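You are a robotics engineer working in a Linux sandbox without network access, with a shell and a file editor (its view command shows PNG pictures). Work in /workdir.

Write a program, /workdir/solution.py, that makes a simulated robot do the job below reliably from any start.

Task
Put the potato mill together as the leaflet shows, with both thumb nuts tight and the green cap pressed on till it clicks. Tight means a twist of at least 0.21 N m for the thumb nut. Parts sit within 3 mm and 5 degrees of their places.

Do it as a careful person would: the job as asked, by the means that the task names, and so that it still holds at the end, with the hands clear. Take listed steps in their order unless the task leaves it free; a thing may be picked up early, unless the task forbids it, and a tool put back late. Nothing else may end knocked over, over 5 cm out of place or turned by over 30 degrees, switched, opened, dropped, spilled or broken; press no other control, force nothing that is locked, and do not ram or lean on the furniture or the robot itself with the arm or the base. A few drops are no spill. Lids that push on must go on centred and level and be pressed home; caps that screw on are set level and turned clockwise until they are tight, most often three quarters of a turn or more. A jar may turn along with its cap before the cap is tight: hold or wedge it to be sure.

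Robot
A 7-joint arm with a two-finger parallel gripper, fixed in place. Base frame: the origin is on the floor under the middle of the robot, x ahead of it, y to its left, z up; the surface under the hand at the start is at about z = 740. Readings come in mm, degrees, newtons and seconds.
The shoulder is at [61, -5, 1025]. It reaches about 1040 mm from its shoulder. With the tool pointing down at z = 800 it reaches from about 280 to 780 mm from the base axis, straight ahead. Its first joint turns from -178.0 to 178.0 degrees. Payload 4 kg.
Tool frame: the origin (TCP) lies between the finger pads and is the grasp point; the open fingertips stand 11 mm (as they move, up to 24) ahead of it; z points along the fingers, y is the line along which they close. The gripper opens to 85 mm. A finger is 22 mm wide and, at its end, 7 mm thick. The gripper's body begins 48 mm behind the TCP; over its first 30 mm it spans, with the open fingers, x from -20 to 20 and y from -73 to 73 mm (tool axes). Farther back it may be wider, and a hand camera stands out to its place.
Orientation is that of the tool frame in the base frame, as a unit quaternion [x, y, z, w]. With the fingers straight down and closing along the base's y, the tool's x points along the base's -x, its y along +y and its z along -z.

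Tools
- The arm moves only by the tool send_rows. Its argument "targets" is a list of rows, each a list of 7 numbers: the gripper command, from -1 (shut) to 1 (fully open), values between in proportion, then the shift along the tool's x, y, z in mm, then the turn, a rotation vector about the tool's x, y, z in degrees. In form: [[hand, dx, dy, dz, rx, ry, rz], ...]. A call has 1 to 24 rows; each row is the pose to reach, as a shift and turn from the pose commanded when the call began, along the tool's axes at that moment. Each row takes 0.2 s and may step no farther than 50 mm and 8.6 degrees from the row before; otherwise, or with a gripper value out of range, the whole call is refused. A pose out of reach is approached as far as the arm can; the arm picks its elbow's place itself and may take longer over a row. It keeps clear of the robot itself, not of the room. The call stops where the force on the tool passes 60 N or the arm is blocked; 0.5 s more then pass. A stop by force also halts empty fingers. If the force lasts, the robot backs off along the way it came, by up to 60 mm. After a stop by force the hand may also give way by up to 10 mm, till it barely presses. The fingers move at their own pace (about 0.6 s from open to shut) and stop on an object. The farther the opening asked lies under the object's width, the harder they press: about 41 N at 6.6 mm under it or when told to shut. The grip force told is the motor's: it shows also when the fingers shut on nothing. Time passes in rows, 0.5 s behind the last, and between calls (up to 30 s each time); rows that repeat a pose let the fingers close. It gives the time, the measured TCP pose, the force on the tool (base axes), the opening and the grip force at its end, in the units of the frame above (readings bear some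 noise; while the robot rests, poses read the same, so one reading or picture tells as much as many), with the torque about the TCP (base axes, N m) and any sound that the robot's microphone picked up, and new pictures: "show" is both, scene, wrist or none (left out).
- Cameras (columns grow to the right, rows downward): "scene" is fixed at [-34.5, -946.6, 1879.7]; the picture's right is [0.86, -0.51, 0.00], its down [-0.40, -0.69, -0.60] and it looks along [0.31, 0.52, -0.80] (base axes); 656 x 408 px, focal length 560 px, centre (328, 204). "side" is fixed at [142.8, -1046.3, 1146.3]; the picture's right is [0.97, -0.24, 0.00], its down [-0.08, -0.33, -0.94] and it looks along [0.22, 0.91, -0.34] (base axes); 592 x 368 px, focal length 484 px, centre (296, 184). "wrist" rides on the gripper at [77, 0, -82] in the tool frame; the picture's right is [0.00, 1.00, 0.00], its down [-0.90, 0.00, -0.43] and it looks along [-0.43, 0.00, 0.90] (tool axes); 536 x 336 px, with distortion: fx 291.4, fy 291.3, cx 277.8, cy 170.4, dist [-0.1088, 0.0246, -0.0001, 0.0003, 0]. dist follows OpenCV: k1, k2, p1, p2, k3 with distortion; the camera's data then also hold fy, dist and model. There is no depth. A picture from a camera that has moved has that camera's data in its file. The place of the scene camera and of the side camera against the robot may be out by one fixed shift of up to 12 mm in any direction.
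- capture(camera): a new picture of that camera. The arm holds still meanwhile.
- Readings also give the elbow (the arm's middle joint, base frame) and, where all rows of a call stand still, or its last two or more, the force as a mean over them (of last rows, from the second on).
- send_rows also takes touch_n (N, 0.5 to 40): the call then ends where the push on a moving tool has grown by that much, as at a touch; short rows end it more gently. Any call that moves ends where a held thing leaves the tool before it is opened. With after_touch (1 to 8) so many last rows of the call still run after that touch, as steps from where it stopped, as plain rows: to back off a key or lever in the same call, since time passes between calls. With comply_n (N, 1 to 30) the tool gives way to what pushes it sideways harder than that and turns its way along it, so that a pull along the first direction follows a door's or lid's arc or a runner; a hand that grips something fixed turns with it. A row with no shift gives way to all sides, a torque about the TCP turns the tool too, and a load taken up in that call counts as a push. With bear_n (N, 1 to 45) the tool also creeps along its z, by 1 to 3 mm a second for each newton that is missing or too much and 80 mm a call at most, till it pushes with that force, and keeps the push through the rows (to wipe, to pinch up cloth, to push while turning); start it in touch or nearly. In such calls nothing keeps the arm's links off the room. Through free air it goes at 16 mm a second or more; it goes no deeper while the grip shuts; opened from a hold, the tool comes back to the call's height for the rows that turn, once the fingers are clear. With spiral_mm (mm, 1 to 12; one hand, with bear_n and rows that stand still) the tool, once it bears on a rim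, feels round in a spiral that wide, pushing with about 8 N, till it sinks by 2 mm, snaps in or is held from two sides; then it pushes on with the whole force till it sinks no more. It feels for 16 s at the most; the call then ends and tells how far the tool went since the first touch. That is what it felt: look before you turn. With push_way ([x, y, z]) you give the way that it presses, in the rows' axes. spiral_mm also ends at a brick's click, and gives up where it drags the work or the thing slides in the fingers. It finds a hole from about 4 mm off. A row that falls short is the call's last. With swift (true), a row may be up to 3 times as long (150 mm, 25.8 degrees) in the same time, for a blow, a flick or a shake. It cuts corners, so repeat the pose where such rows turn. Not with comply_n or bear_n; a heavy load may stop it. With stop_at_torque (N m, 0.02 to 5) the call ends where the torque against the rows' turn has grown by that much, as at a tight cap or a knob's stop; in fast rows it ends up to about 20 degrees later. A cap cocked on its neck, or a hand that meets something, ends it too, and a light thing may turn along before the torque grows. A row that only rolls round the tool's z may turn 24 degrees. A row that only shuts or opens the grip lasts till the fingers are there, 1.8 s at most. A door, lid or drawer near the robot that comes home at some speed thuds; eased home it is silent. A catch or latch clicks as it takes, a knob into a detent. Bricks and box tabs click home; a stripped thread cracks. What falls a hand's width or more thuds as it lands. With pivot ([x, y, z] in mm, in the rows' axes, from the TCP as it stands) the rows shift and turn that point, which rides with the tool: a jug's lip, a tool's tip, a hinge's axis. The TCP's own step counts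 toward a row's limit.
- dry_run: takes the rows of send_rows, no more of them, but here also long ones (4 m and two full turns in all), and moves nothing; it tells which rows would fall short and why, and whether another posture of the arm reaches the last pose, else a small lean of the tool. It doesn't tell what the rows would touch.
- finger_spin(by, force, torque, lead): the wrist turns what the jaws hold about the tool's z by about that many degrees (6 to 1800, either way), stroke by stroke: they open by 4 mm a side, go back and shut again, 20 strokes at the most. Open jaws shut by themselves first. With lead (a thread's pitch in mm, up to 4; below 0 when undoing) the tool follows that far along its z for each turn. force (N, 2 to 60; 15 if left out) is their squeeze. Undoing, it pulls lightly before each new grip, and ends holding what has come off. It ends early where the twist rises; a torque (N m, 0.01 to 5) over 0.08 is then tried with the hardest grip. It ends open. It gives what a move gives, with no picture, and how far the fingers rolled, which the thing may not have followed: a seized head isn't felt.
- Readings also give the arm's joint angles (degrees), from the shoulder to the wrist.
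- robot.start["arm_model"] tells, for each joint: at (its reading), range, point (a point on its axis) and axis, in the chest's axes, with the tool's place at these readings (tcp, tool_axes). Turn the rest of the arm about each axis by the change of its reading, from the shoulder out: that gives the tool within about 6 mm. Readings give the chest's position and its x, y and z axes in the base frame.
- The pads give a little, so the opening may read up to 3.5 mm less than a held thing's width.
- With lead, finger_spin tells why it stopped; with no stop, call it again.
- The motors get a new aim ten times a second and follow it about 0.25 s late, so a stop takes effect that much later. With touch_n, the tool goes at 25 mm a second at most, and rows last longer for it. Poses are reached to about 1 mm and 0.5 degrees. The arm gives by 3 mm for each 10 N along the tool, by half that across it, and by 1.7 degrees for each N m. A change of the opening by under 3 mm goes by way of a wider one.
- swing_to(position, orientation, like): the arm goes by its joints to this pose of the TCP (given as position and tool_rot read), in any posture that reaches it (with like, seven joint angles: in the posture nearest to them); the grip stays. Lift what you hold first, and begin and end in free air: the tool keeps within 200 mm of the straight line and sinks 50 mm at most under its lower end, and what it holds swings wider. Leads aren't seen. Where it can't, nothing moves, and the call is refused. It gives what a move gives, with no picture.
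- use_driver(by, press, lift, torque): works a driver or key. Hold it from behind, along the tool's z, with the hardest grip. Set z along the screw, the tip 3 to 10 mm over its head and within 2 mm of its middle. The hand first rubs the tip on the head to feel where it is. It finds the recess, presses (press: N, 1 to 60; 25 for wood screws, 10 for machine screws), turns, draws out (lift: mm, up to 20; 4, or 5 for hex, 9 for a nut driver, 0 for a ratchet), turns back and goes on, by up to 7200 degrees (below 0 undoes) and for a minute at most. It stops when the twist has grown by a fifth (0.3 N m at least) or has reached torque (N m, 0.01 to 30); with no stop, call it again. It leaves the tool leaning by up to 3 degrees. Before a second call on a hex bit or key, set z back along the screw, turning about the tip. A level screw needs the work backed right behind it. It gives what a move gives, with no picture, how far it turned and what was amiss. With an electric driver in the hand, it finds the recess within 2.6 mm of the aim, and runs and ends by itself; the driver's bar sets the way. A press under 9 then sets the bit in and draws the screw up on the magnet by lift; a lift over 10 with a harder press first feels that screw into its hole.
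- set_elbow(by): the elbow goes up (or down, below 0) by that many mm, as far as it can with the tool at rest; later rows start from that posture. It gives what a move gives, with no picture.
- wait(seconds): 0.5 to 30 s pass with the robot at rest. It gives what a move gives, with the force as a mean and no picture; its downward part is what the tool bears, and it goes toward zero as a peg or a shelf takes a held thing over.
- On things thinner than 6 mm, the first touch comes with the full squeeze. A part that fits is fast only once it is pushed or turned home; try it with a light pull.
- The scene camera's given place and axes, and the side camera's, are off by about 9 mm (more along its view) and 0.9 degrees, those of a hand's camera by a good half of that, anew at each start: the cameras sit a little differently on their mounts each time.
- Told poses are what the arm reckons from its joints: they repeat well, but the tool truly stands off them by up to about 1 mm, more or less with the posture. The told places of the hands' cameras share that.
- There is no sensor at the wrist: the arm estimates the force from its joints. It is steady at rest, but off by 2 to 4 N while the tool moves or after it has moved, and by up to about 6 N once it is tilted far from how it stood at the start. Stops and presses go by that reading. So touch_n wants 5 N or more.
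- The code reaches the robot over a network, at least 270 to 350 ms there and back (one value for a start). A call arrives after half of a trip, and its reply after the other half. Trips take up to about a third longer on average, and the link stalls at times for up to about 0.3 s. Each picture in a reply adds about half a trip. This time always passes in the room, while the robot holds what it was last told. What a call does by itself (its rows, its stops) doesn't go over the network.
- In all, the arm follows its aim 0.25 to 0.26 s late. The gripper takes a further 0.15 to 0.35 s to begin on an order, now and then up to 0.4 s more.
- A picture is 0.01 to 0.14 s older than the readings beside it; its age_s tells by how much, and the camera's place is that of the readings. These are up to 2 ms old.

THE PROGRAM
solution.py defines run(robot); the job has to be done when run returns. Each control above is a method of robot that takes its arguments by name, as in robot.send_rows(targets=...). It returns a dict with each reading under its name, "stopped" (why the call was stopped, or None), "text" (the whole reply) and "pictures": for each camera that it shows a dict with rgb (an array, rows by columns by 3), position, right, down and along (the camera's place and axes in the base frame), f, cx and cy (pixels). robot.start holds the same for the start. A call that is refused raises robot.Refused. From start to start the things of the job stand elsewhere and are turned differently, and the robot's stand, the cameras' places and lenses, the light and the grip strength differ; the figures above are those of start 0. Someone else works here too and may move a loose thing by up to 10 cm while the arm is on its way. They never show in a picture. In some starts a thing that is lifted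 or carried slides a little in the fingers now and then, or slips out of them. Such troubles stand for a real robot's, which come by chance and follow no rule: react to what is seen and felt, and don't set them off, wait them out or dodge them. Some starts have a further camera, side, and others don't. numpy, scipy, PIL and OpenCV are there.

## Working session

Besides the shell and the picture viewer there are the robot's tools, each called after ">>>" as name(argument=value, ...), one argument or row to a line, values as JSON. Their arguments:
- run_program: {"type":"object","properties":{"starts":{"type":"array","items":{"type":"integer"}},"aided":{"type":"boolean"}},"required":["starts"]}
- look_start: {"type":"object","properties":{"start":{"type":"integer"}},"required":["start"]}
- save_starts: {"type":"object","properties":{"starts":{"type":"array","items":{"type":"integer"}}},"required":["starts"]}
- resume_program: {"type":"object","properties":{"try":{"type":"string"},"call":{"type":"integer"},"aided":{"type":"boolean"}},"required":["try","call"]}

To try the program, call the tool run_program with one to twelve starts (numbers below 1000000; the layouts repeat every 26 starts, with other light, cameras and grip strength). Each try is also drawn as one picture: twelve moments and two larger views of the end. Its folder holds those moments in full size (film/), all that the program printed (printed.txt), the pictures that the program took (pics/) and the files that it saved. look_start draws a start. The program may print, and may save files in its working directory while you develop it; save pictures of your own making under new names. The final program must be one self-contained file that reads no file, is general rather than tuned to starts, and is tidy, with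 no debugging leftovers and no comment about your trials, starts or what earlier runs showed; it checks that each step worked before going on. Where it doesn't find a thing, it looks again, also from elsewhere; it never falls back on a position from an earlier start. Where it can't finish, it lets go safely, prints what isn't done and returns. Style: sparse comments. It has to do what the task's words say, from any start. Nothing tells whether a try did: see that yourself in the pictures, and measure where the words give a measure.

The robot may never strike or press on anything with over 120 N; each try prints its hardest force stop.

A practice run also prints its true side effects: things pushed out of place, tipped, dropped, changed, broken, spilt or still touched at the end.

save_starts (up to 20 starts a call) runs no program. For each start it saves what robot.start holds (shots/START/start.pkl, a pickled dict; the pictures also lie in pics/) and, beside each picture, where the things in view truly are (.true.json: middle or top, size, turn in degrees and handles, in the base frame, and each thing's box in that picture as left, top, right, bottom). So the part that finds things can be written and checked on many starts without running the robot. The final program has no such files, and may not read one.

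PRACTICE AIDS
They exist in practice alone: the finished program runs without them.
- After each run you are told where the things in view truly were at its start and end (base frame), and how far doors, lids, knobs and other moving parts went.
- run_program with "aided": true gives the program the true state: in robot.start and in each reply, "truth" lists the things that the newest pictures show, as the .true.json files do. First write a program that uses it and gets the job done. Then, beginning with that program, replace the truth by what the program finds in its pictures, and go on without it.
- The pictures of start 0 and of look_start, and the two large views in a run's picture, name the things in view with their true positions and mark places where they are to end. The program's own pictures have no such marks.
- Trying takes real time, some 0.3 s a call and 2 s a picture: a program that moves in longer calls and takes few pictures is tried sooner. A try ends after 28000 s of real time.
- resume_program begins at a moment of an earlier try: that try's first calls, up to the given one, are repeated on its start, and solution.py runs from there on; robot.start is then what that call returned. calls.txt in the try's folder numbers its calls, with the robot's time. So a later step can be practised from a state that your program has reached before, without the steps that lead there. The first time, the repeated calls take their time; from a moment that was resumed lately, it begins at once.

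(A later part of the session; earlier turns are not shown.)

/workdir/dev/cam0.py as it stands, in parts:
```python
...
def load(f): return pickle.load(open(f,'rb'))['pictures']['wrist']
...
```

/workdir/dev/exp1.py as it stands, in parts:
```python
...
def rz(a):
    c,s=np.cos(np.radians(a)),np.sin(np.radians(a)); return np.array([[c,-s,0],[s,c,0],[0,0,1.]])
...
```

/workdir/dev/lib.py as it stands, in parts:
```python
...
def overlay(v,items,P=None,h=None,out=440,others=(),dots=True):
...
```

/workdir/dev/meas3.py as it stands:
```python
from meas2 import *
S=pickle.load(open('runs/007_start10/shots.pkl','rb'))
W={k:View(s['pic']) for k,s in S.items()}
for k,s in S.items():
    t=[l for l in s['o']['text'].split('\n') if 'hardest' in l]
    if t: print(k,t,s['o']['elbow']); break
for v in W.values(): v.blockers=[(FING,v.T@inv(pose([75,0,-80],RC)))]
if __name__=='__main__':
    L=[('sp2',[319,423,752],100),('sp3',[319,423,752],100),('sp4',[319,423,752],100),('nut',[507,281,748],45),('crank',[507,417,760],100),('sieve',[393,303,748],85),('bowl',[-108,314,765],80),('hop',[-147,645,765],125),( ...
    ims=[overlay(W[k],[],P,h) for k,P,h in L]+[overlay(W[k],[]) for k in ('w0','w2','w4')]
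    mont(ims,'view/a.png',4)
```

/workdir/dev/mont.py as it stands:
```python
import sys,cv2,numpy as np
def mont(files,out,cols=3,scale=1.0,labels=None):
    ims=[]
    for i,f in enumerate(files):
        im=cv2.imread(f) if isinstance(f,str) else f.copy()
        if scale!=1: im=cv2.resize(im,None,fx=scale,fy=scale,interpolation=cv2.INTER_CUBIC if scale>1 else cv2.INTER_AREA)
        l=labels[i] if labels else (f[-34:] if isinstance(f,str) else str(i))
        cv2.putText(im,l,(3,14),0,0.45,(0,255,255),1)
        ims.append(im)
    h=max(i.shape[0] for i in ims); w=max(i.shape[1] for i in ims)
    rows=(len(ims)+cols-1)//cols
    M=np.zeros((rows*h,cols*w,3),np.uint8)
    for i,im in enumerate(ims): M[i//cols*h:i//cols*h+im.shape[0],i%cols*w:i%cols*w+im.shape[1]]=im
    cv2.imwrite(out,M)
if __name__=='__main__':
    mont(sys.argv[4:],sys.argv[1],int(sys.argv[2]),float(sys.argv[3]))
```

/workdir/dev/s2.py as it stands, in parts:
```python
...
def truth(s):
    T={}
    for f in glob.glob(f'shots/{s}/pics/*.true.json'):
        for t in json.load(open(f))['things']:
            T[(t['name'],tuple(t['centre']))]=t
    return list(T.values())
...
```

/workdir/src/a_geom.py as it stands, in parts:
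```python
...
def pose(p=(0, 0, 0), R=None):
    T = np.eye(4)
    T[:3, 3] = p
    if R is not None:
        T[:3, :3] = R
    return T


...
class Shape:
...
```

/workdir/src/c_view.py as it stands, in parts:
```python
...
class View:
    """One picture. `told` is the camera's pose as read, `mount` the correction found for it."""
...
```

```bash
cd /workdir && cat src/b_parts.py src/c_view.py dev/lib.py dev/exp1.py
```

```text
PIXEL_SHIFT=0.


# ---------------------------------------------------------------- pictures and model fitting

class View:
    """One picture. `told` is the camera's pose as read, `mount` the correction found for it."""

    def __init__(self, pic, mount=None):
        self.rgb = cv2.GaussianBlur(np.asarray(pic["rgb"], np.float32), (0, 0), .6)
        R = Rotation.from_matrix(np.c_[pic["right"], pic["down"], pic["along"]]).as_matrix()
        self.told = pose(pic["position"], R)
        self.T = self.told if mount is None else self.told @ mount
        self.f = np.array([pic["f"], pic.get("fy", pic["f"])])
        self.centre = np.array([pic["cx"], pic["cy"]])
        self.dist = np.array(pic.get("dist", np.zeros(5)))
        self.size = np.array(self.rgb.shape[1::-1])
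        self.blockers = []

    def pixels(self, P, T=None):
        C = apply(inv(self.T if T is None else T), P)
        xy = np.clip(C[..., :2] / np.maximum(C[..., 2:], 1), -1.6, 1.6)
        x, y, (k1, k2, p1, p2) = xy[..., :1], xy[..., 1:], self.dist[:4]
        r = x * x + y * y
        xy = xy * (1 + k1 * r + k2 * r * r + 2 * (p1 * y + p2 * x)) + r * [p2, p1]
        return xy * self.f + self.centre + PIXEL_SHIFT

    def inside(self, uv, margin=3):
        return ((uv > margin) & (uv < self.size - 1 - margin)).all(-1)

    def sample(self, image, uv):
        flat = uv.reshape(-1, 2).astype(np.float32)
        grid = np.resize(flat, (len(flat) // 1024 + 1, 1024, 2))
        out = cv2.remap(image, grid, None, cv2.INTER_LINEAR, borderMode=cv2.BORDER_REPLICATE)
        return out.reshape(-1, *image.shape[2:])[:len(flat)].reshape(*uv.shape[:-1], *image.shape[2:])

    def shows(self, P, others=()):
        ok = self.inside(self.pixels(P))
        for shape, T in [*self.blockers, *others]:
            if ok.any():
                ok[ok] = ~shape.hides(apply(inv(T), P[ok]), apply(inv(T), self.T[:3, 3]))
        return ok

    def outline(self, shape, T, others=(), spacing=2.5):
        """Visible edge points of a shape (in its own frame) and their normals in the picture."""
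        eye = apply(inv(T), self.T[:3, 3])
        P, way = shape.edges(eye, spacing * norm(eye - shape.middle) / self.f[0])
        keep = self.shows(apply(T, P), others)
        P, way = P[keep], way[keep]
        d = self.pixels(apply(T, P + .1 * way)) - self.pixels(apply(T, P))
        return P, unit(d) @ [[0, 1], [-1, 0]]

    def match(self, shape, T, reach, others=()):
        """For each edge point, the picture's edge within `reach` pixels of it and its weight."""
        P, n = self.outline(shape, T, others)
        uv = self.pixels(apply(T, P))
        s = np.arange(-np.ceil(reach) - 1, np.ceil(reach) + 1.1, .5)
        line = uv[:, None] + s[:, None] * n[:, None]
        side = (n @ [[0, 1], [-1, 0]])[:, None]
        rgb = sum(self.sample(self.rgb, line + k * side) for k in (-1, 0, 1)) / 3
        g = norm(rgb[:, 2:] - rgb[:, :-2], axis=2)
        lo, mid, hi = g[:, :-2], g[:, 1:-1], g[:, 2:]
        contrast = mid / np.sqrt(rgb[:, 2:-2].sum(2) + 30)
        strength = np.where((mid >= lo) & (mid > hi) & (contrast > .17), contrast / (contrast + .5), 0)
        i = np.arange(len(P)), (strength * np.exp(-(s[2:-2] / reach) ** 2)).argmax(1)
        off = s[2:-2][i[1]] + .25 * (hi[i] - lo[i]) / np.maximum(2 * mid[i] - lo[i] - hi[i], 1e-6)
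        return P, n, uv + np.clip(off, -reach - 1, reach + 1)[:, None] * n, strength[i]

    def support(self, shape, T, others=(), tolerance=1.):
        """How many edge points show, and how many of them the picture bears out."""
        P, n, uv, w = self.match(shape, T, 2, others)
        near = abs(((self.pixels(apply(T, P)) - uv) * n).sum(1)) < tolerance
        return np.array([len(P), (near & (w > 0)).sum()])


def descend(misfit, x, weight, leeway, scale):
    """Robust Gauss-Newton steps; each x stays near 0 as far as its leeway says."""
    for _ in range(2):
        r = misfit(x)
        J = np.stack([(misfit(x + d) - r) / .01 for d in .01 * np.eye(len(x))], 1)
        for _ in range(2):
            w = weight / (1 + (r / scale) ** 2)
            step = -np.linalg.solve(J.T * w @ J + np.diag(leeway ** -2.), J.T @ (w * r) + x / leeway ** 2)
            x, r = x + step, r + J @ step
    return x


def fit(shape, T, views, leeway, reaches=(3, 2, 1.5, 1.2), others=(), frame=np.eye(3)):
    """Moves T onto the edges. `leeway` is that of each shift and turn in `frame` (0: fixed)."""
    leeway = np.array(leeway, float)
    axes = np.kron(np.eye(2), frame)[:, leeway > 0]
    x = np.zeros(axes.shape[1])
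    for reach in reaches:
        seen = [(v, *v.match(shape, nudged(T, axes @ x), reach, others)) for v in views]

        def misfit(x):
            M = nudged(T, axes @ x)
            return np.hstack([((v.pixels(apply(M, P)) - uv) * n).sum(1) for v, P, n, uv, _ in seen])

        x = descend(misfit, x, np.hstack([s[4] for s in seen]), leeway[leeway > 0], .4 * reach)
    return nudged(T, axes @ x)
import glob,pickle,sys,json
sys.path.insert(0,'/workdir/dev')
from mont import mont
SRC=''.join(open(f).read() for f in sorted(glob.glob('/workdir/src/*.py')))
exec(compile(SRC,'src','exec'))
def overlay(v,items,P=None,h=None,out=440,others=(),dots=True):
    rgb=getattr(v,'raw',v.rgb)
    if P is None: s=out/v.size[0]; M=np.array([[s,0,.5*s-.5],[0,s,.5*s-.5]]); sz=(out,int(v.size[1]*s))
    else:
        u=v.pixels(np.array(P,float)); s=out/(2*h); M=np.array([[s,0,out/2-u[0]*s],[0,s,out/2-u[1]*s]]); sz=(out,out)
    g=200/np.percentile(rgb,90)
    im=cv2.warpAffine(np.clip(rgb[:,:,::-1]*g,0,255).astype(np.uint8),M,sz,flags=cv2.INTER_CUBIC)
    for sh,T in items:
        Q,n=v.outline(sh,T,others)
        for q in v.pixels(apply(T,Q))@M[:,:2].T+M[:,2]:
            cv2.circle(im,(int(q[0]*8),int(q[1]*8)),6,(0,255,0),-1,cv2.LINE_AA,3)
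    return im
import numpy as np, cv2, pickle, os, sys, time
from scipy.spatial.transform import Rotation as Rot
def rz(a):
    c,s=np.cos(np.radians(a)),np.sin(np.radians(a)); return np.array([[c,-s,0],[s,c,0],[0,0,1.]])
def ry(a):
    c,s=np.cos(np.radians(a)),np.sin(np.radians(a)); return np.array([[c,0,s],[0,1.,0],[-s,0,c]])
unit=lambda v: np.asarray(v,float)/np.linalg.norm(v)
S=np.array([60,0,1025.]); L1,L2,L3=420.8,314.3,309.5
def ik(p,R):
    W=p-L3*R[:,2]-S; az=np.degrees(np.arctan2(W[1],W[0]))
    if not 260<np.linalg.norm(W)<725: return None
    for j1 in ([az] if az<92 else [92,96,100]):
        a,b,c=rz(-j1)@W; d=np.hypot(a,c)
        if abs(b)>0.85*L2: continue
        k=(L1**2+d*d-L2**2+b*b)/(2*L1*d)
        if abs(k)>0.99: continue
        j2=90-np.degrees(np.arctan2(c,a)+np.arccos(k))
        f=(ry(-j2)@[a,b,c]-[0,0,L1])/L2
        j4=np.degrees(np.arccos(f[2])); j3=-np.degrees(np.arctan2(f[1],f[0]))
        M=(rz(j1)@ry(j2)@rz(-j3)@ry(j4)).T@R@rz(180)
        q=np.array([j1,j2,j3,j4,-np.degrees(np.arctan2(M[1,2],M[0,2])),np.degrees(np.arccos(M[2,2])),-np.degrees(np.arctan2(M[2,1],-M[2,0]))])
        if 12<q[5]<112 and abs(q[6])<160 and abs(q[4])<150: return q
CAM=np.array([77.,0,-82]); RC=np.array([[0,1,0],[-.9026,0,-.4303],[-.4303,0,.9026]]).T
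def view_pose(eye,tgt,q0):
    best=None
    for pull in (0,50,100,160):
        e=eye-pull*unit([*(eye-S)[:2],0])
        al=unit(tgt-e)
        for roll in range(0,360,15):
            r=unit(np.cross(rz(roll)[:,0],al)); R=np.c_[r,np.cross(al,r),al]@RC.T
            p=e-R@CAM; q=ik(p,R)
            if q is None: continue
            c=pull*0.5+0.1*np.abs(q-q0).max()+0.1*abs(q[6])+0.3*abs(q[4])
            if best is None or c<best[0]: best=(c,p,R,q)
    return best[1:]
def run(robot):
    t0=time.time(); o=robot.start; shots=[]
    C=np.array([t['centre'] for t in o['truth'] if t['name']=='mill base'][0]); C[2]=740
    e=unit([*(C-S)[:2],0]); az=np.degrees(np.arctan2(e[1],e[0]))
    for k,ph in enumerate([None,60,120,180,240,300]):
        off=np.zeros(3) if ph is None else 290*rz(az+ph)[:,0]
        p,R,q=view_pose(C+0.5*off-30*e+[0,0,440],C+off,np.array(o['joint angles']))
        try:
            t=o['time_s']
            o=robot.swing_to(position=p.tolist(),orientation=Rot.from_matrix(R).as_quat().tolist(),like=q.tolist())
            print(k,round(o['time_s']-t,1),o['stopped'],np.round(q),np.round(np.array(o['joint angles'])-q,1),np.round(o['position']-p,1))
            if k==0: print(o['text'])
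        except robot.Refused as x: print('refused',x,q); continue
        c=robot.capture(camera='wrist'); shots.append(dict(o=o,pic=c['pictures']['wrist'],truth=c['truth']))
        if k==0:
            c=robot.capture(camera='scene'); shots.append(dict(o=o,pic=c['pictures']['scene'],truth=c['truth']))
    pickle.dump(shots,open('survey.pkl','wb'))
    print('real',t0%10000,time.time()-t0)
```

```bash
cd /workdir && cat dev/s2.py dev/mont.py dev/meas4.py && python -c "
import pickle,json
o=pickle.load(open('shots/0/start.pkl','rb'))
print(o.keys()); print(o['pictures'].keys()); print({k:v for k,v in o['pictures']['wrist'].items() if k!='rgb'})
print(o['text'][:3000])
" ; ls shots/0 shots/0/pics; cat shots/0/pics/*scene.true.json | head -c 4000
```

```text
import pickle,json,glob,numpy as np
def truth(s):
    T={}
    for f in glob.glob(f'shots/{s}/pics/*.true.json'):
        for t in json.load(open(f))['things']:
            T[(t['name'],tuple(t['centre']))]=t
    return list(T.values())
if __name__=='__main__':
  for s in range(26):
    T=truth(s)+truth(s+26)
    U={(t['name'],tuple(t['centre'])):t for t in T}
    odd=[(t['name'],t['tilt'],t['foot_top_z']) for t in U.values() if t['tilt'] or t['foot_top_z'][0]!=740]
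    b=[t for t in T if t['name']=='mill base'][0]
    r={}
    for t in U.values():
        if t['name'] not in('leaflet','parts stand'): r[t['name']+str(t['centre'][0])]=np.hypot(t['centre'][0]-60,t['centre'][1])
    print(s,len(U),b['centre'][:2],b['yaw'],'r',int(min(r.values())),min(r,key=r.get),int(max(r.values())),max(r,key=r.get),odd, {t['name'] for t in T}-{x['name'] for x in truth(0)}-{'parts stand'})
import sys,cv2,numpy as np
def mont(files,out,cols=3,scale=1.0,labels=None):
    ims=[]
    for i,f in enumerate(files):
        im=cv2.imread(f) if isinstance(f,str) else f.copy()
        if scale!=1: im=cv2.resize(im,None,fx=scale,fy=scale,interpolation=cv2.INTER_CUBIC if scale>1 else cv2.INTER_AREA)
        l=labels[i] if labels else (f[-34:] if isinstance(f,str) else str(i))
        cv2.putText(im,l,(3,14),0,0.45,(0,255,255),1)
        ims.append(im)
    h=max(i.shape[0] for i in ims); w=max(i.shape[1] for i in ims)
    rows=(len(ims)+cols-1)//cols
    M=np.zeros((rows*h,cols*w,3),np.uint8)
    for i,im in enumerate(ims): M[i//cols*h:i//cols*h+im.shape[0],i%cols*w:i%cols*w+im.shape[1]]=im
    cv2.imwrite(out,M)
if __name__=='__main__':
    mont(sys.argv[4:],sys.argv[1],int(sys.argv[2]),float(sys.argv[3]))
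from meas3 import *
import meas1
for s in pickle.load(open('runs/006_start10/survey.pkl','rb')):
    if 'dist' in s['pic']: W['s%d'%len(W)]=View(s['pic'])
for k in ('r1','r2','r3','r4','r5','w1','w2','w3','w4'): W.pop(k)
P=lambda **k:type('p',(),k)
B=Shape(*base(P(t=14,ro=46.5,ri=43.5,h=20,pr=4,cz=160,tr=3,top=162,px=94)))
things={'base':(B,Tp(191,483,14)),'br':(Shape(*bridge(P(t=12,w=17,mr=17,mb=6.6,bv=1.8,er=14,eb=4.5,x=94))),Tp(136,336,-178)),'b':(Shape(tube(10,4.5,60)),Tp(264,276,0)),'c':(Shape(tube(10,4.5,52)),Tp(434,466,0,750)),'c2':(Shape(tube(10,4.5,52)),Tp(542,471,0,750)),
'n':(Shape(tube(14.8,4.2,11,z=4)),Tp(507,281,0)),'n2':(Shape(tube(14.8,4.2,11,z=4)),Tp(533,344,0)),'h':(Shape(Lathe([(50,10),(69,52),(65.5,52),(47,10),(50,10)])),Tp(-147,645,0))}
def calib(V,things,reaches=(10,6,4,3,2,1.5)):
    x=np.zeros(6)
    for reach in reaches:
        seen=[(v,T,*v.match(sh,T,reach)) for v in V.values() for sh,T in things.values()]
        seen=[s for s in seen if len(s[2])>10]
        def f(x):
            D=nudged(np.eye(4),x)
            return np.hstack([((v.pixels(apply(T,P),v.told@D)-uv)*n).sum(1) for v,T,P,n,uv,w in seen])
        x=descend(f,x,np.hstack([s[-1] for s in seen]),np.full(6,5.),.4*reach)
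        for v in V.values(): v.T=v.told@nudged(np.eye(4),x)
    print(x.round(2))
calib(W,things)
vs=list(W.values()); ims=[]
def nut(p): return [Lathe([(4.3,0),(p.br,0),(p.br,p.bh),(p.r,p.bh),(p.r,p.h),(5.3,p.h),(4.3,p.h-1),(4.3,0)])]
def cap(p): return [Lathe([(0,0),(p.r,0),(p.r,p.h1),(p.r2,p.h2),(p.r3,18),(0,18)])]
def bowl(p): return [Lathe([(0,0),(p.r0,0),(p.r1,p.z1),(p.r,p.h),(p.ri,p.h),(p.r1-3,p.z1),(p.rb,p.zb),(0,p.zb)])]
def spindle(p): return [Lathe([(0,0),(p.pt,0),(p.pr,2),(p.pr,p.h0),(p.hr,p.h0),(p.hr,p.h1),(p.sr,p.h1),(p.sr,p.s1),(0,p.s1)]),Box([0,0,(p.s1+p.q1)/2],[p.q,p.q,p.q1-p.s1]),Lathe([(p.tr,p.q1),(p.tr,p.top-1.5),(p.tt,p.top),(0,p.top)])]+[Box([k*(p.b0+p.b1)/2,k*p.by,p.bz],[p.b1-p.b0,p.bw,2],rx(k*p.ba)) for k in(1,-1)]
def show1(res,names,h=None):
    sh,Ts,views=res; out=[]
    for n in names:
        i=views.index(n); c=apply(Ts[i],sh.middle); out.append(overlay(views[i],[(sh,Ts[i])],c,h or 1.15*sh.radius*291/norm(c-views[i].T[:3,3])))
    return out
ims+=show1(measure(nut,dict(r=14.8,h=15,br=8,bh=4),Tp(507,281,0),vs,free=(0,1)),[W['nut']])
ims+=show1(measure(cap,dict(r=10,h1=15,r2=8.5,h2=17,r3=4),Tp(-161,484,0),vs,free=(0,1),maxd=400),[W['cap']])
ims+=show1(measure(bowl,dict(r0=40,r1=57,z1=30,r=60,h=52,ri=57,rb=38,zb=3),Tp(-108,314,0),vs,free=(0,1),maxd=500),[W['bowl']])
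ims+=show1(measure(hopper,dict(a=39,o=50,zo=10,r=69,h=52,ri=65.5,k=47.5,zk=10,zl=3,e0=0,e1=8,w=20,er=13,eb=4.6,x=94),Tp(-147,645,-94),vs,maxd=500),[W['hop']])
measure(sieve,dict(r=46,t=3,hr=11,h=19,b=4.5,bv=1.3),Tp(393,303,0),vs,free=(0,1))
measure(stand,dict(t=10),Tp(465,528,0),vs,maxd=500)
par=dict(pt=3,pr=4,h0=17,hr=12,h1=26,sr=6,s1=69,q=8.5,q1=83,tr=3,tt=2.2,top=95,b0=13,b1=42,by=0,bz=12,bw=30,ba=45)
r=measure(spindle,par,Tp(222,-105,73),list(V.values()),reaches=(6,4,3,2,1.5))
ims+=show1(r,[V['spindle_-17_30']])
sh=r[0]; best=None
for yaw in range(0,360,10):
  for roll in (-15,0,15):
    R=rz(yaw)@rx(97)@rz(roll); T=pose(np.array([319,423,749])-R@[0,0,47.5],R)
    s=sum(W[k].support(sh,T,tolerance=2) for k in('sp2','sp3','sp4'))
    if best is None or s[1]/s[0]>best[0]: best=(s[1]/s[0],T,yaw,roll)
T=fit(sh,best[1],[W[k] for k in('sp2','sp3','sp4')],[5]*6,(10,8,6,4,3,2)); print(best[2:],T.round(2))
r=measure(spindle,par,T,vs,free=range(6),maxd=300); print(r[1][0].round(3))
ims+=show1(r,[W[k] for k in('sp2','sp3','sp4')])
mont(ims,'view/a.png',4)
dict_keys(['stopped', 'text', 'time_s', 'position', 'tool_rot', 'force', 'wrist_torque', 'gripper_width', 'gripper_force', 'joint angles', 'elbow', 'chest position', 'chest axes', 'pictures', 'arm_model'])
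dict_keys(['scene', 'wrist', 'side'])
{'position': array([ 453.2, -125.6, 1069.3]), 'right': array([0.0013, 1.    , 0.0012]), 'down': array([ 0.9026, -0.0017,  0.4303]), 'along': array([ 4.303e-01,  5.000e-04, -9.026e-01]), 'f': 291.4, 'cx': 277.8, 'cy': 170.4, 'fy': 291.3, 'dist': array([-1.088e-01,  2.460e-02, -1.000e-04,  3.000e-04,  0.000e+00]), 'model': 'radial', 'age_s': 0.019}
time_s: 0.0
position: [528.8, -125.2, 988.5]
tool_rot: [0.0, 1.0, 0.0, 0.0]
force: [0.0, 0.0, 0.0]
wrist_torque: [0.0, 0.0, 0.0]
gripper_width: 85.0
gripper_force: 0.0
joint angles: [11.2, 30.3, 42.7, 83.7, -20.8, 74.2, -146.8]
elbow: [272.8, 35.0, 1385.8]
chest position: [-0.0, -0.1, 1024.9]
chest axes: [[1.0, 0.0, 0.0], [0.0, 1.0, 0.0], [0.0, 0.0, 1.0]]
shots/0:
pics
start.pkl

shots/0/pics:
000_scene.json
000_scene.png
000_scene.true.json
000_side.json
000_side.png
000_side.true.json
000_wrist.json
000_wrist.png
000_wrist.true.json
{"time_s": 0.0, "things": [{"name": "mill base", "centre": [440.0, -166.0, 821.0], "size": [235.0, 140.0, 162.0], "yaw": -85.0, "tilt": 0, "foot_top_z": [740.0, 902.0], "box": [298, 124, 395, 233]}, {"name": "catch bowl", "centre": [285.0, 186.0, 766.0], "size": [120.0, 120.0, 52.0], "yaw": -26.0, "tilt": 0, "foot_top_z": [740.0, 792.0], "box": [209, 101, 253, 139]}, {"name": "mill hopper", "centre": [505.0, 189.0, 766.0], "size": [214.0, 138.0, 52.0], "yaw": -161.0, "tilt": 0, "foot_top_z": [740.0, 792.0], "box": [275, 72, 327, 122]}, {"name": "sieve disc", "centre": [246.0, -359.0, 749.0], "size": [92.0, 92.0, 19.0], "yaw": 101.0, "tilt": 0, "foot_top_z": [740.0, 759.0], "box": [296, 264, 336, 299]}, {"name": "paddle spindle", "centre": [222.0, -105.0, 788.0], "size": [84.0, 24.0, 95.0], "yaw": 73.0, "tilt": 0, "foot_top_z": [740.0, 835.0], "box": [250, 185,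 264, 222]}, {"name": "brass collar", "centre": [418.0, -561.0, 752.0], "size": [23.0, 22.0, 24.0], "yaw": -116.0, "tilt": 0, "foot_top_z": [740.0, 764.0], "box": [424, 307, 437, 322]}, {"name": "black sleeve", "centre": [570.0, -433.0, 770.0], "size": [20.0, 20.0, 60.0], "yaw": -127.0, "tilt": 0, "foot_top_z": [740.0, 800.0], "box": [445, 227, 458, 249]}, {"name": "cream sleeve", "centre": [572.0, -205.0, 766.0], "size": [20.0, 20.0, 52.0], "yaw": -85.0, "tilt": 0, "foot_top_z": [740.0, 792.0], "box": [392, 165, 402, 185]}, {"name": "black sleeve", "centre": [331.0, -244.0, 770.0], "size": [20.0, 20.0, 60.0], "yaw": -90.0, "tilt": 0, "foot_top_z": [740.0, 800.0], "box": [319, 213, 327, 234]}, {"name": "cream sleeve", "centre": [555.0, -277.0, 766.0], "size": [20.0, 20.0, 52.0], "yaw": 80.0, "tilt": 0, "foot_top_z": [740.0, 792.0], "box": [403, 187, 413, 206]}, {"name": "bridge bar", "centre": [279.0, -95.0, 746.0], "size": [216.0, 32.0, 12.0], "yaw": -89.0, "tilt": 0, "foot_top_z": [740.0, 752.0], "box": [254, 167, 300, 228]}, {"name": "mill crank", "centre": [313.0, -484.0, 765.0], "size": [126.0, 22.0, 50.0], "yaw": -156.0, "tilt": 0, "foot_top_z": [740.0, 790.0], "box": [352, 287, 388, 333]}, {"name": "thumb nut", "centre": [339.0, -552.0, 747.0], "size": [30.0, 30.0, 15.0], "yaw": -86.0, "tilt": 0, "foot_top_z": [740.0, 755.0], "box": [391, 321, 405, 336]}, {"name": "thumb nut", "centre": [588.0, -518.0, 747.0], "size": [30.0, 30.0, 15.0], "yaw": 164.0, "tilt": 0, "foot_top_z": [740.0, 755.0], "box": [472, 260, 486, 273]}, {"name": "end cap", "centre": [375.0, -381.0, 749.0], "size": [20.0, 20.0, 18.0], "yaw": 49.0, "tilt": 0, "foot_top_z": [740.0, 758.0], "box": [365, 257, 373, 268]}, {"name": "leaflet", "centre": [709.0, -142.0, 873.0], "size": [420.0, 193.0, 265.0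], "yaw": -88.0, "tilt": 0, "foot_top_z": [740.0, 1005.0], "box": [353, 18, 520, 214]}]}
```

View /workdir/start0/pics/000_scene.png

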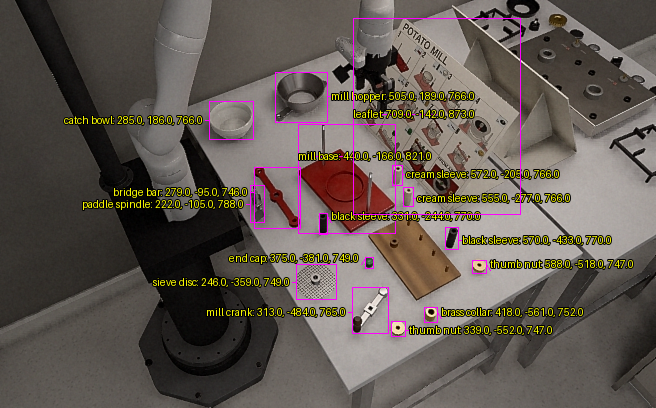

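```bash
cd /workdir && cat > dev/plan_map.py <<'EOF'
import sys; sys.path.insert(0,'dev')
from s2 import *
import cv2
from mont import mont
col={'mill base':(0,0,200),'catch bowl':(200,200,200),'mill hopper':(120,120,120),'sieve disc':(150,150,90),'paddle spindle':(255,0,0),'brass collar':(0,140,200),'black sleeve':(0,0,0),'cream sleeve':(150,200,230),'bridge bar':(0,0,255),'mill crank':(255,0,255),'thumb nut':(0,200,255),'end cap':(0,160,0),'leaflet':(255,200,100),'parts stand':(60,120,170)}
ims=[]
for s in range(26):
    U={(t['name'],tuple(t['centre'])):t for t in truth(s)+truth(s+26)}
    im=np.full((300,300,3),255,np.uint8)
    b=[t for t in U.values() if t['name']=='mill base'][0]['centre']
    f=lambda p:(int(150-(p[1]-b[1])*.28),int(150-(p[0]-b[0])*.28))
    for t in sorted(U.values(),key=lambda t:-t['size'][0]):
        c,sn=np.cos(np.radians(t['yaw'])),np.sin(np.radians(t['yaw']))
        P=[np.array(t['centre'][:2])+np.array([[c,-sn],[sn,c]])@[a*t['size'][0]/2,d*t['size'][1]/2] for a,d in((1,1),(1,-1),(-1,-1),(-1,1))]
        cv2.fillPoly(im,[np.array([f(p) for p in P])],col[t['name']])
    cv2.circle(im,f((60,0)),12,(0,0,0),2); cv2.circle(im,f((-55,167)),8,(0,0,0),-1)
    cv2.circle(im,f((60,0)),int(720*.28),(0,180,0),1)
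    cv2.putText(im,str(s),(5,290),0,.6,(0,0,0),2); cv2.rectangle(im,(0,0),(299,299),(0,0,0),1)
    ims.append(im)
mont(ims,'view/a.png',7,labels=['']*26)
EOF
python dev/plan_map.py
```

```text
(no output)
```

View /workdir/view/a.png

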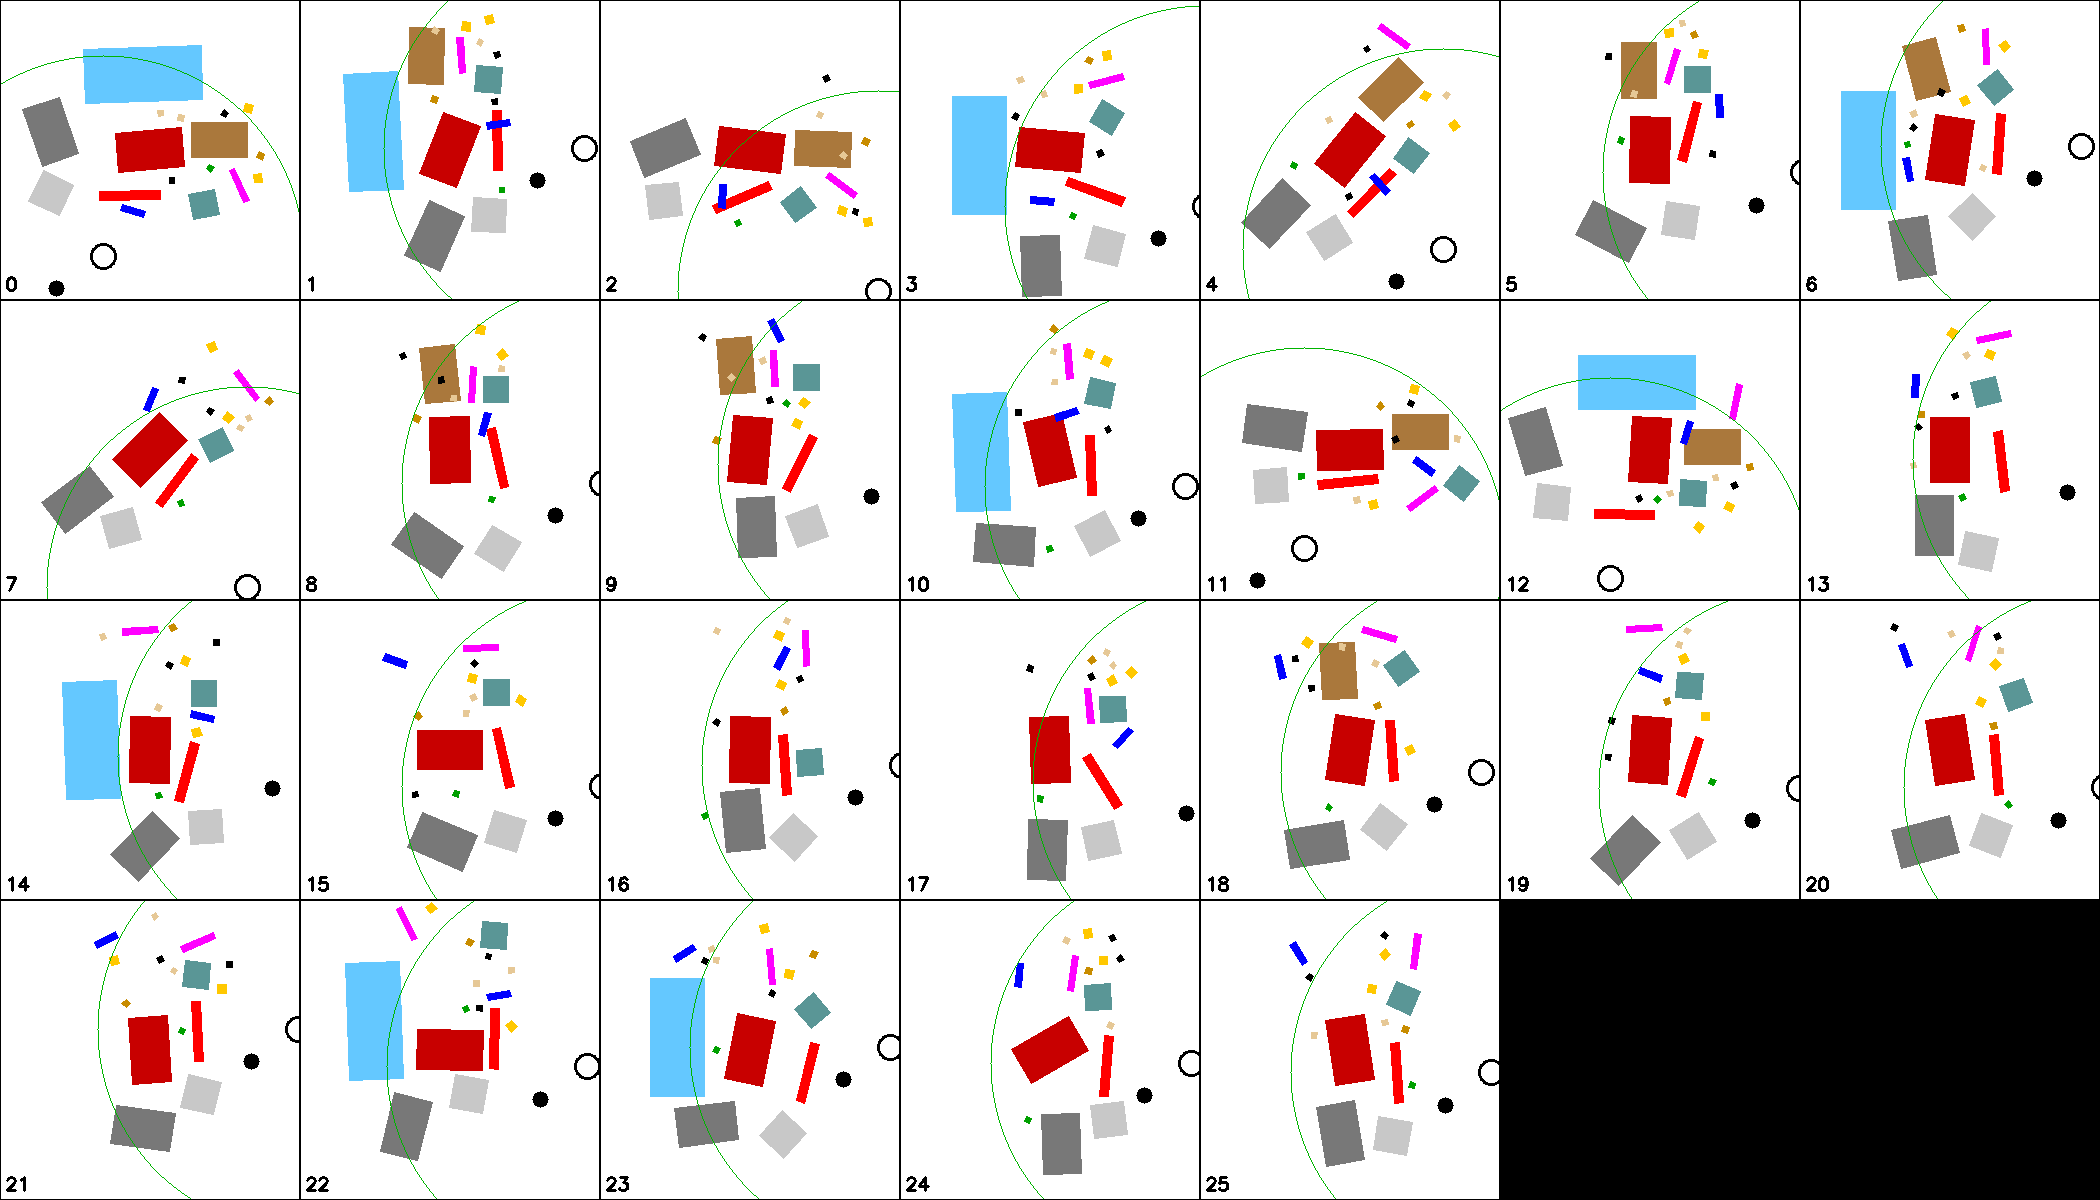

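```bash
cd /workdir && cat > /tmp/a.py <<'EOF'
import sys; sys.path.insert(0,'dev')
from s2 import *
import pickle
for s in list(range(26)):
  row=[]
  for k in (s,s+26):
    if k>39: continue
    U={(t['name'],tuple(t['centre'])):t for t in truth(k)}
    b=[t for t in U.values() if t['name']=='mill base'][0]
    c=np.array(b['centre'][:2]); d=94*np.array([np.cos(np.radians(b['yaw'])),np.sin(np.radians(b['yaw']))])
    o=pickle.load(open(f'shots/{k}/start.pkl','rb'))
    L=[t for t in U.values() if t['name']=='leaflet']
    row.append(f"{k}: base {c} yaw {b['yaw']} posts r {int(np.hypot(*(c+d-[60,0])))} {int(np.hypot(*(c-d-[60,0])))} leaf {L[0]['centre'][:2] if L else None} {L[0]['yaw'] if L else ''} chest {o['chest position'][2]} tcp {np.round(o['position'])}")
  print(*row,sep='\n')
EOF
python /tmp/a.py
```

```text
0: base [ 440. -166.] yaw -85.0 posts r 467 378 leaf [709.0, -142.0] -88.0 chest 1024.9 tcp [ 529. -125.  988.]
26: base [ 440. -166.] yaw -85.0 posts r 467 378 leaf None  chest 1024.9 tcp [ 240. -447. 1009.]
1: base [ 55. 479.] yaw -21.0 posts r 452 521 leaf None  chest 1024.9 tcp [ 240.  366. 1078.]
27: base [ 55. 479.] yaw -21.0 posts r 452 521 leaf [120.0, 753.0] 3.0 chest 1024.9 tcp [ -38.  449. 1022.]
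2: base [565. 458.] yaw -97.0 posts r 613 755 leaf None  chest 1024.8 tcp [ 458.  -45. 1078.]
28: base [565. 458.] yaw -97.0 posts r 613 755 leaf None  chest 1024.7 tcp [ 326.  278. 1021.]
3: base [262. 555.] yaw -96.0 posts r 499 682 leaf [242.0, 808.0] 0.0 chest 1024.7 tcp [ 42. 448. 991.]
29: base [262. 555.] yaw -96.0 posts r 499 682 leaf None  chest 1024.8 tcp [ 498.  150. 1028.]
4: base [416. 333.] yaw -39.0 posts r 508 483 leaf None  chest 1024.7 tcp [ 439.  137. 1040.]
30: base [416. 333.] yaw -39.0 posts r 508 483 leaf None  chest 1024.8 tcp [ 449.   98. 1056.]
5: base [142. 549.] yaw 179.0 posts r 550 574 leaf None  chest 1024.8 tcp [ 412.  205. 1011.]
31: base [142. 549.] yaw 179.0 posts r 550 574 leaf None  chest 1024.7 tcp [ 476.  262. 1010.]
6: base [ 47. 468.] yaw -9.0 posts r 460 494 leaf None  chest 1024.7 tcp [ 328.  322. 1054.]
32: base [ 47. 468.] yaw -9.0 posts r 460 494 leaf [45.0, 759.0] 0.0 chest 1024.9 tcp [-124.  443. 1054.]
7: base [551. 347.] yaw -45.0 posts r 624 592 leaf None  chest 1024.9 tcp [ 310.  339. 1036.]
33: base [551. 347.] yaw -45.0 posts r 624 592 leaf None  chest 1024.9 tcp [ 399. -229. 1094.]
8: base [180. 544.] yaw 1.0 posts r 586 542 leaf None  chest 1025.1 tcp [ -28.  459. 1037.]
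34: base [180. 544.] yaw 1.0 posts r 586 542 leaf None  chest 1024.9 tcp [ 387.  295. 1072.]
9: base [112. 601.] yaw -5.0 posts r 610 610 leaf None  chest 1024.7 tcp [ -19.  376. 1054.]
35: base [112. 601.] yaw -5.0 posts r 610 610 leaf None  chest 1024.7 tcp [242. 391. 987.]
10: base [191. 483.] yaw 14.0 posts r 552 461 leaf [183.0, 729.0] 2.0 chest 1024.8 tcp [  66.  455. 1061.]
36: base [191. 483.] yaw 14.0 posts r 552 461 leaf None  chest 1024.8 tcp [ 450.   91. 1086.]
11: base [ 411. -164.] yaw -89.0 posts r 436 356 leaf None  chest 1024.9 tcp [ 262. -449.  994.]
37: base [ 411. -164.] yaw -89.0 posts r 436 356 leaf None  chest 1024.8 tcp [  70. -454.  992.]
12: base [ 518. -142.] yaw -3.0 posts r 571 389 leaf None  chest 1024.9 tcp [ 268. -329. 1065.]
38: base [ 518. -142.] yaw -3.0 posts r 571 389 leaf [759.0, -95.0] -90.0 chest 1024.7 tcp [ 450.   94. 1034.]
13: base [ 95. 585.] yaw 0.0 posts r 599 587 leaf None  chest 1024.9 tcp [ 487.  242. 1041.]
39: base [ 95. 585.] yaw 0.0 posts r 599 587 leaf None  chest 1024.7 tcp [ 417.  193. 1047.]
14: base [ 84. 603.] yaw -1.0 posts r 612 608 leaf [119.0, 812.0] 2.0 chest 1024.7 tcp [ -46.  457. 1035.]
15: base [189. 545.] yaw 90.0 posts r 651 469 leaf None  chest 1024.5 tcp [ -14.  446. 1078.]
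16: base [115. 543.] yaw -1.0 posts r 561 546 leaf None  chest 1024.9 tcp [  29.  375. 1081.]
17: base [173. 654.] yaw -178.0 posts r 650 689 leaf None  chest 1024.8 tcp [  66.  455. 1047.]
18: base [139. 469.] yaw -9.0 posts r 485 483 leaf None  chest 1024.8 tcp [ 307.  342. 1086.]
19: base [196. 533.] yaw -4.0 posts r 574 541 leaf None  chest 1024.8 tcp [ 226.  400. 1075.]
20: base [195. 553.] yaw 9.0 posts r 611 539 leaf None  chest 1024.8 tcp [ 194.  417. 1084.]
21: base [-13. 529.] yaw 4.0 posts r 535 548 leaf None  chest 1024.8 tcp [ 405.  218. 1094.]
22: base [120. 490.] yaw -91.0 posts r 400 587 leaf [224.0, 760.0] 2.0 chest 1024.8 tcp [-27. 493. 996.]
23: base [ 51. 500.] yaw -11.0 posts r 489 527 leaf [95.0, 759.0] 0.0 chest 1024.9 tcp [-166.  435. 1005.]
24: base [109. 506.] yaw -60.0 posts r 435 587 leaf None  chest 1024.7 tcp [ 491.  141. 1006.]
25: base [142. 507.] yaw 9.0 posts r 550 492 leaf None  chest 1025.0 tcp [ 443.  121. 1069.]
```

```bash
cd /workdir && cat > /tmp/a.py <<'EOF'
import sys; sys.path.insert(0,'dev')
from lib import *
o=pickle.load(open('shots/0/start.pkl','rb'))
print([(j['range']) for j in o['arm_model']['joints']] if 'joints' in o['arm_model'] else o['arm_model'])
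ims=[]
for s in (1,10,2):
    sh=pickle.load(open(f'runs/006_start{s}/survey.pkl','rb'))
    L=[t for x in sh for t in x['truth'] if t['name']=='leaflet']
    print(s,len(sh),L[:1])
    for x in sh[:3]:
        v=View(x['pic']); items=[]
        if L:
            T=pose([*L[0]['centre'][:2],740],rz(L[0]['yaw'])); items=[(Shape(Box([0,0,132.5],[420,193,265])),T)]
        ims.append(overlay(v,items,out=620))
mont(ims,'view/a.png',3)
EOF
python /tmp/a.py
```

```text
{'at': [11.22, 30.25, 42.69, 83.68, -20.78, 74.17, -146.76], 'range': [[-175.0, 175.0], [-126.0, 126.0], [-175.0, 175.0], [2.0, 145.0], [-175.0, 175.0], [-117.0, 117.0], [-175.0, 175.0]], 'point': [[60.0, 0.0, -128.4], [61.0, -5.3, 0.0], [166.3, 9.1, 181.7], [273.0, 35.1, 361.3], [443.4, -69.5, 302.2], [528.7, -125.3, 273.3], [528.8, -125.1, 105.8]], 'axis': [[0.0, 0.0, 1.0], [-0.1946, 0.9809, 0.0], [-0.4942, -0.0981, -0.8638], [0.4314, 0.835, -0.3416], [-0.8046, 0.5274, 0.273], [0.5482, 0.8364, -0.0002], [0.0003, 0.0001, 1.0]], 'slides': [False, False, False, False, False, False, False], 'tcp': [528.7, -125.1, -36.2], 'tool_axes': [[-1.0, 0.0, 0.0003], [0.0, 1.0, -0.0001], [-0.0003, -0.0001, -1.0]]}
1 5 [{'name': 'leaflet', 'centre': [120.0, 753.0, 873.0], 'size': [420.0, 193.0, 265.0], 'yaw': 3.0, 'tilt': 0, 'foot_top_z': [740.0, 1005.0]}]
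10 7 [{'name': 'leaflet', 'centre': [183.0, 729.0, 873.0], 'size': [420.0, 193.0, 265.0], 'yaw': 2.0, 'tilt': 0, 'foot_top_z': [740.0, 1005.0]}]
2 7 [{'name': 'leaflet', 'centre': [809.0, 455.0, 873.0], 'size': [420.0, 193.0, 265.0], 'yaw': -90.0, 'tilt': 0, 'foot_top_z': [740.0, 1005.0]}]
```

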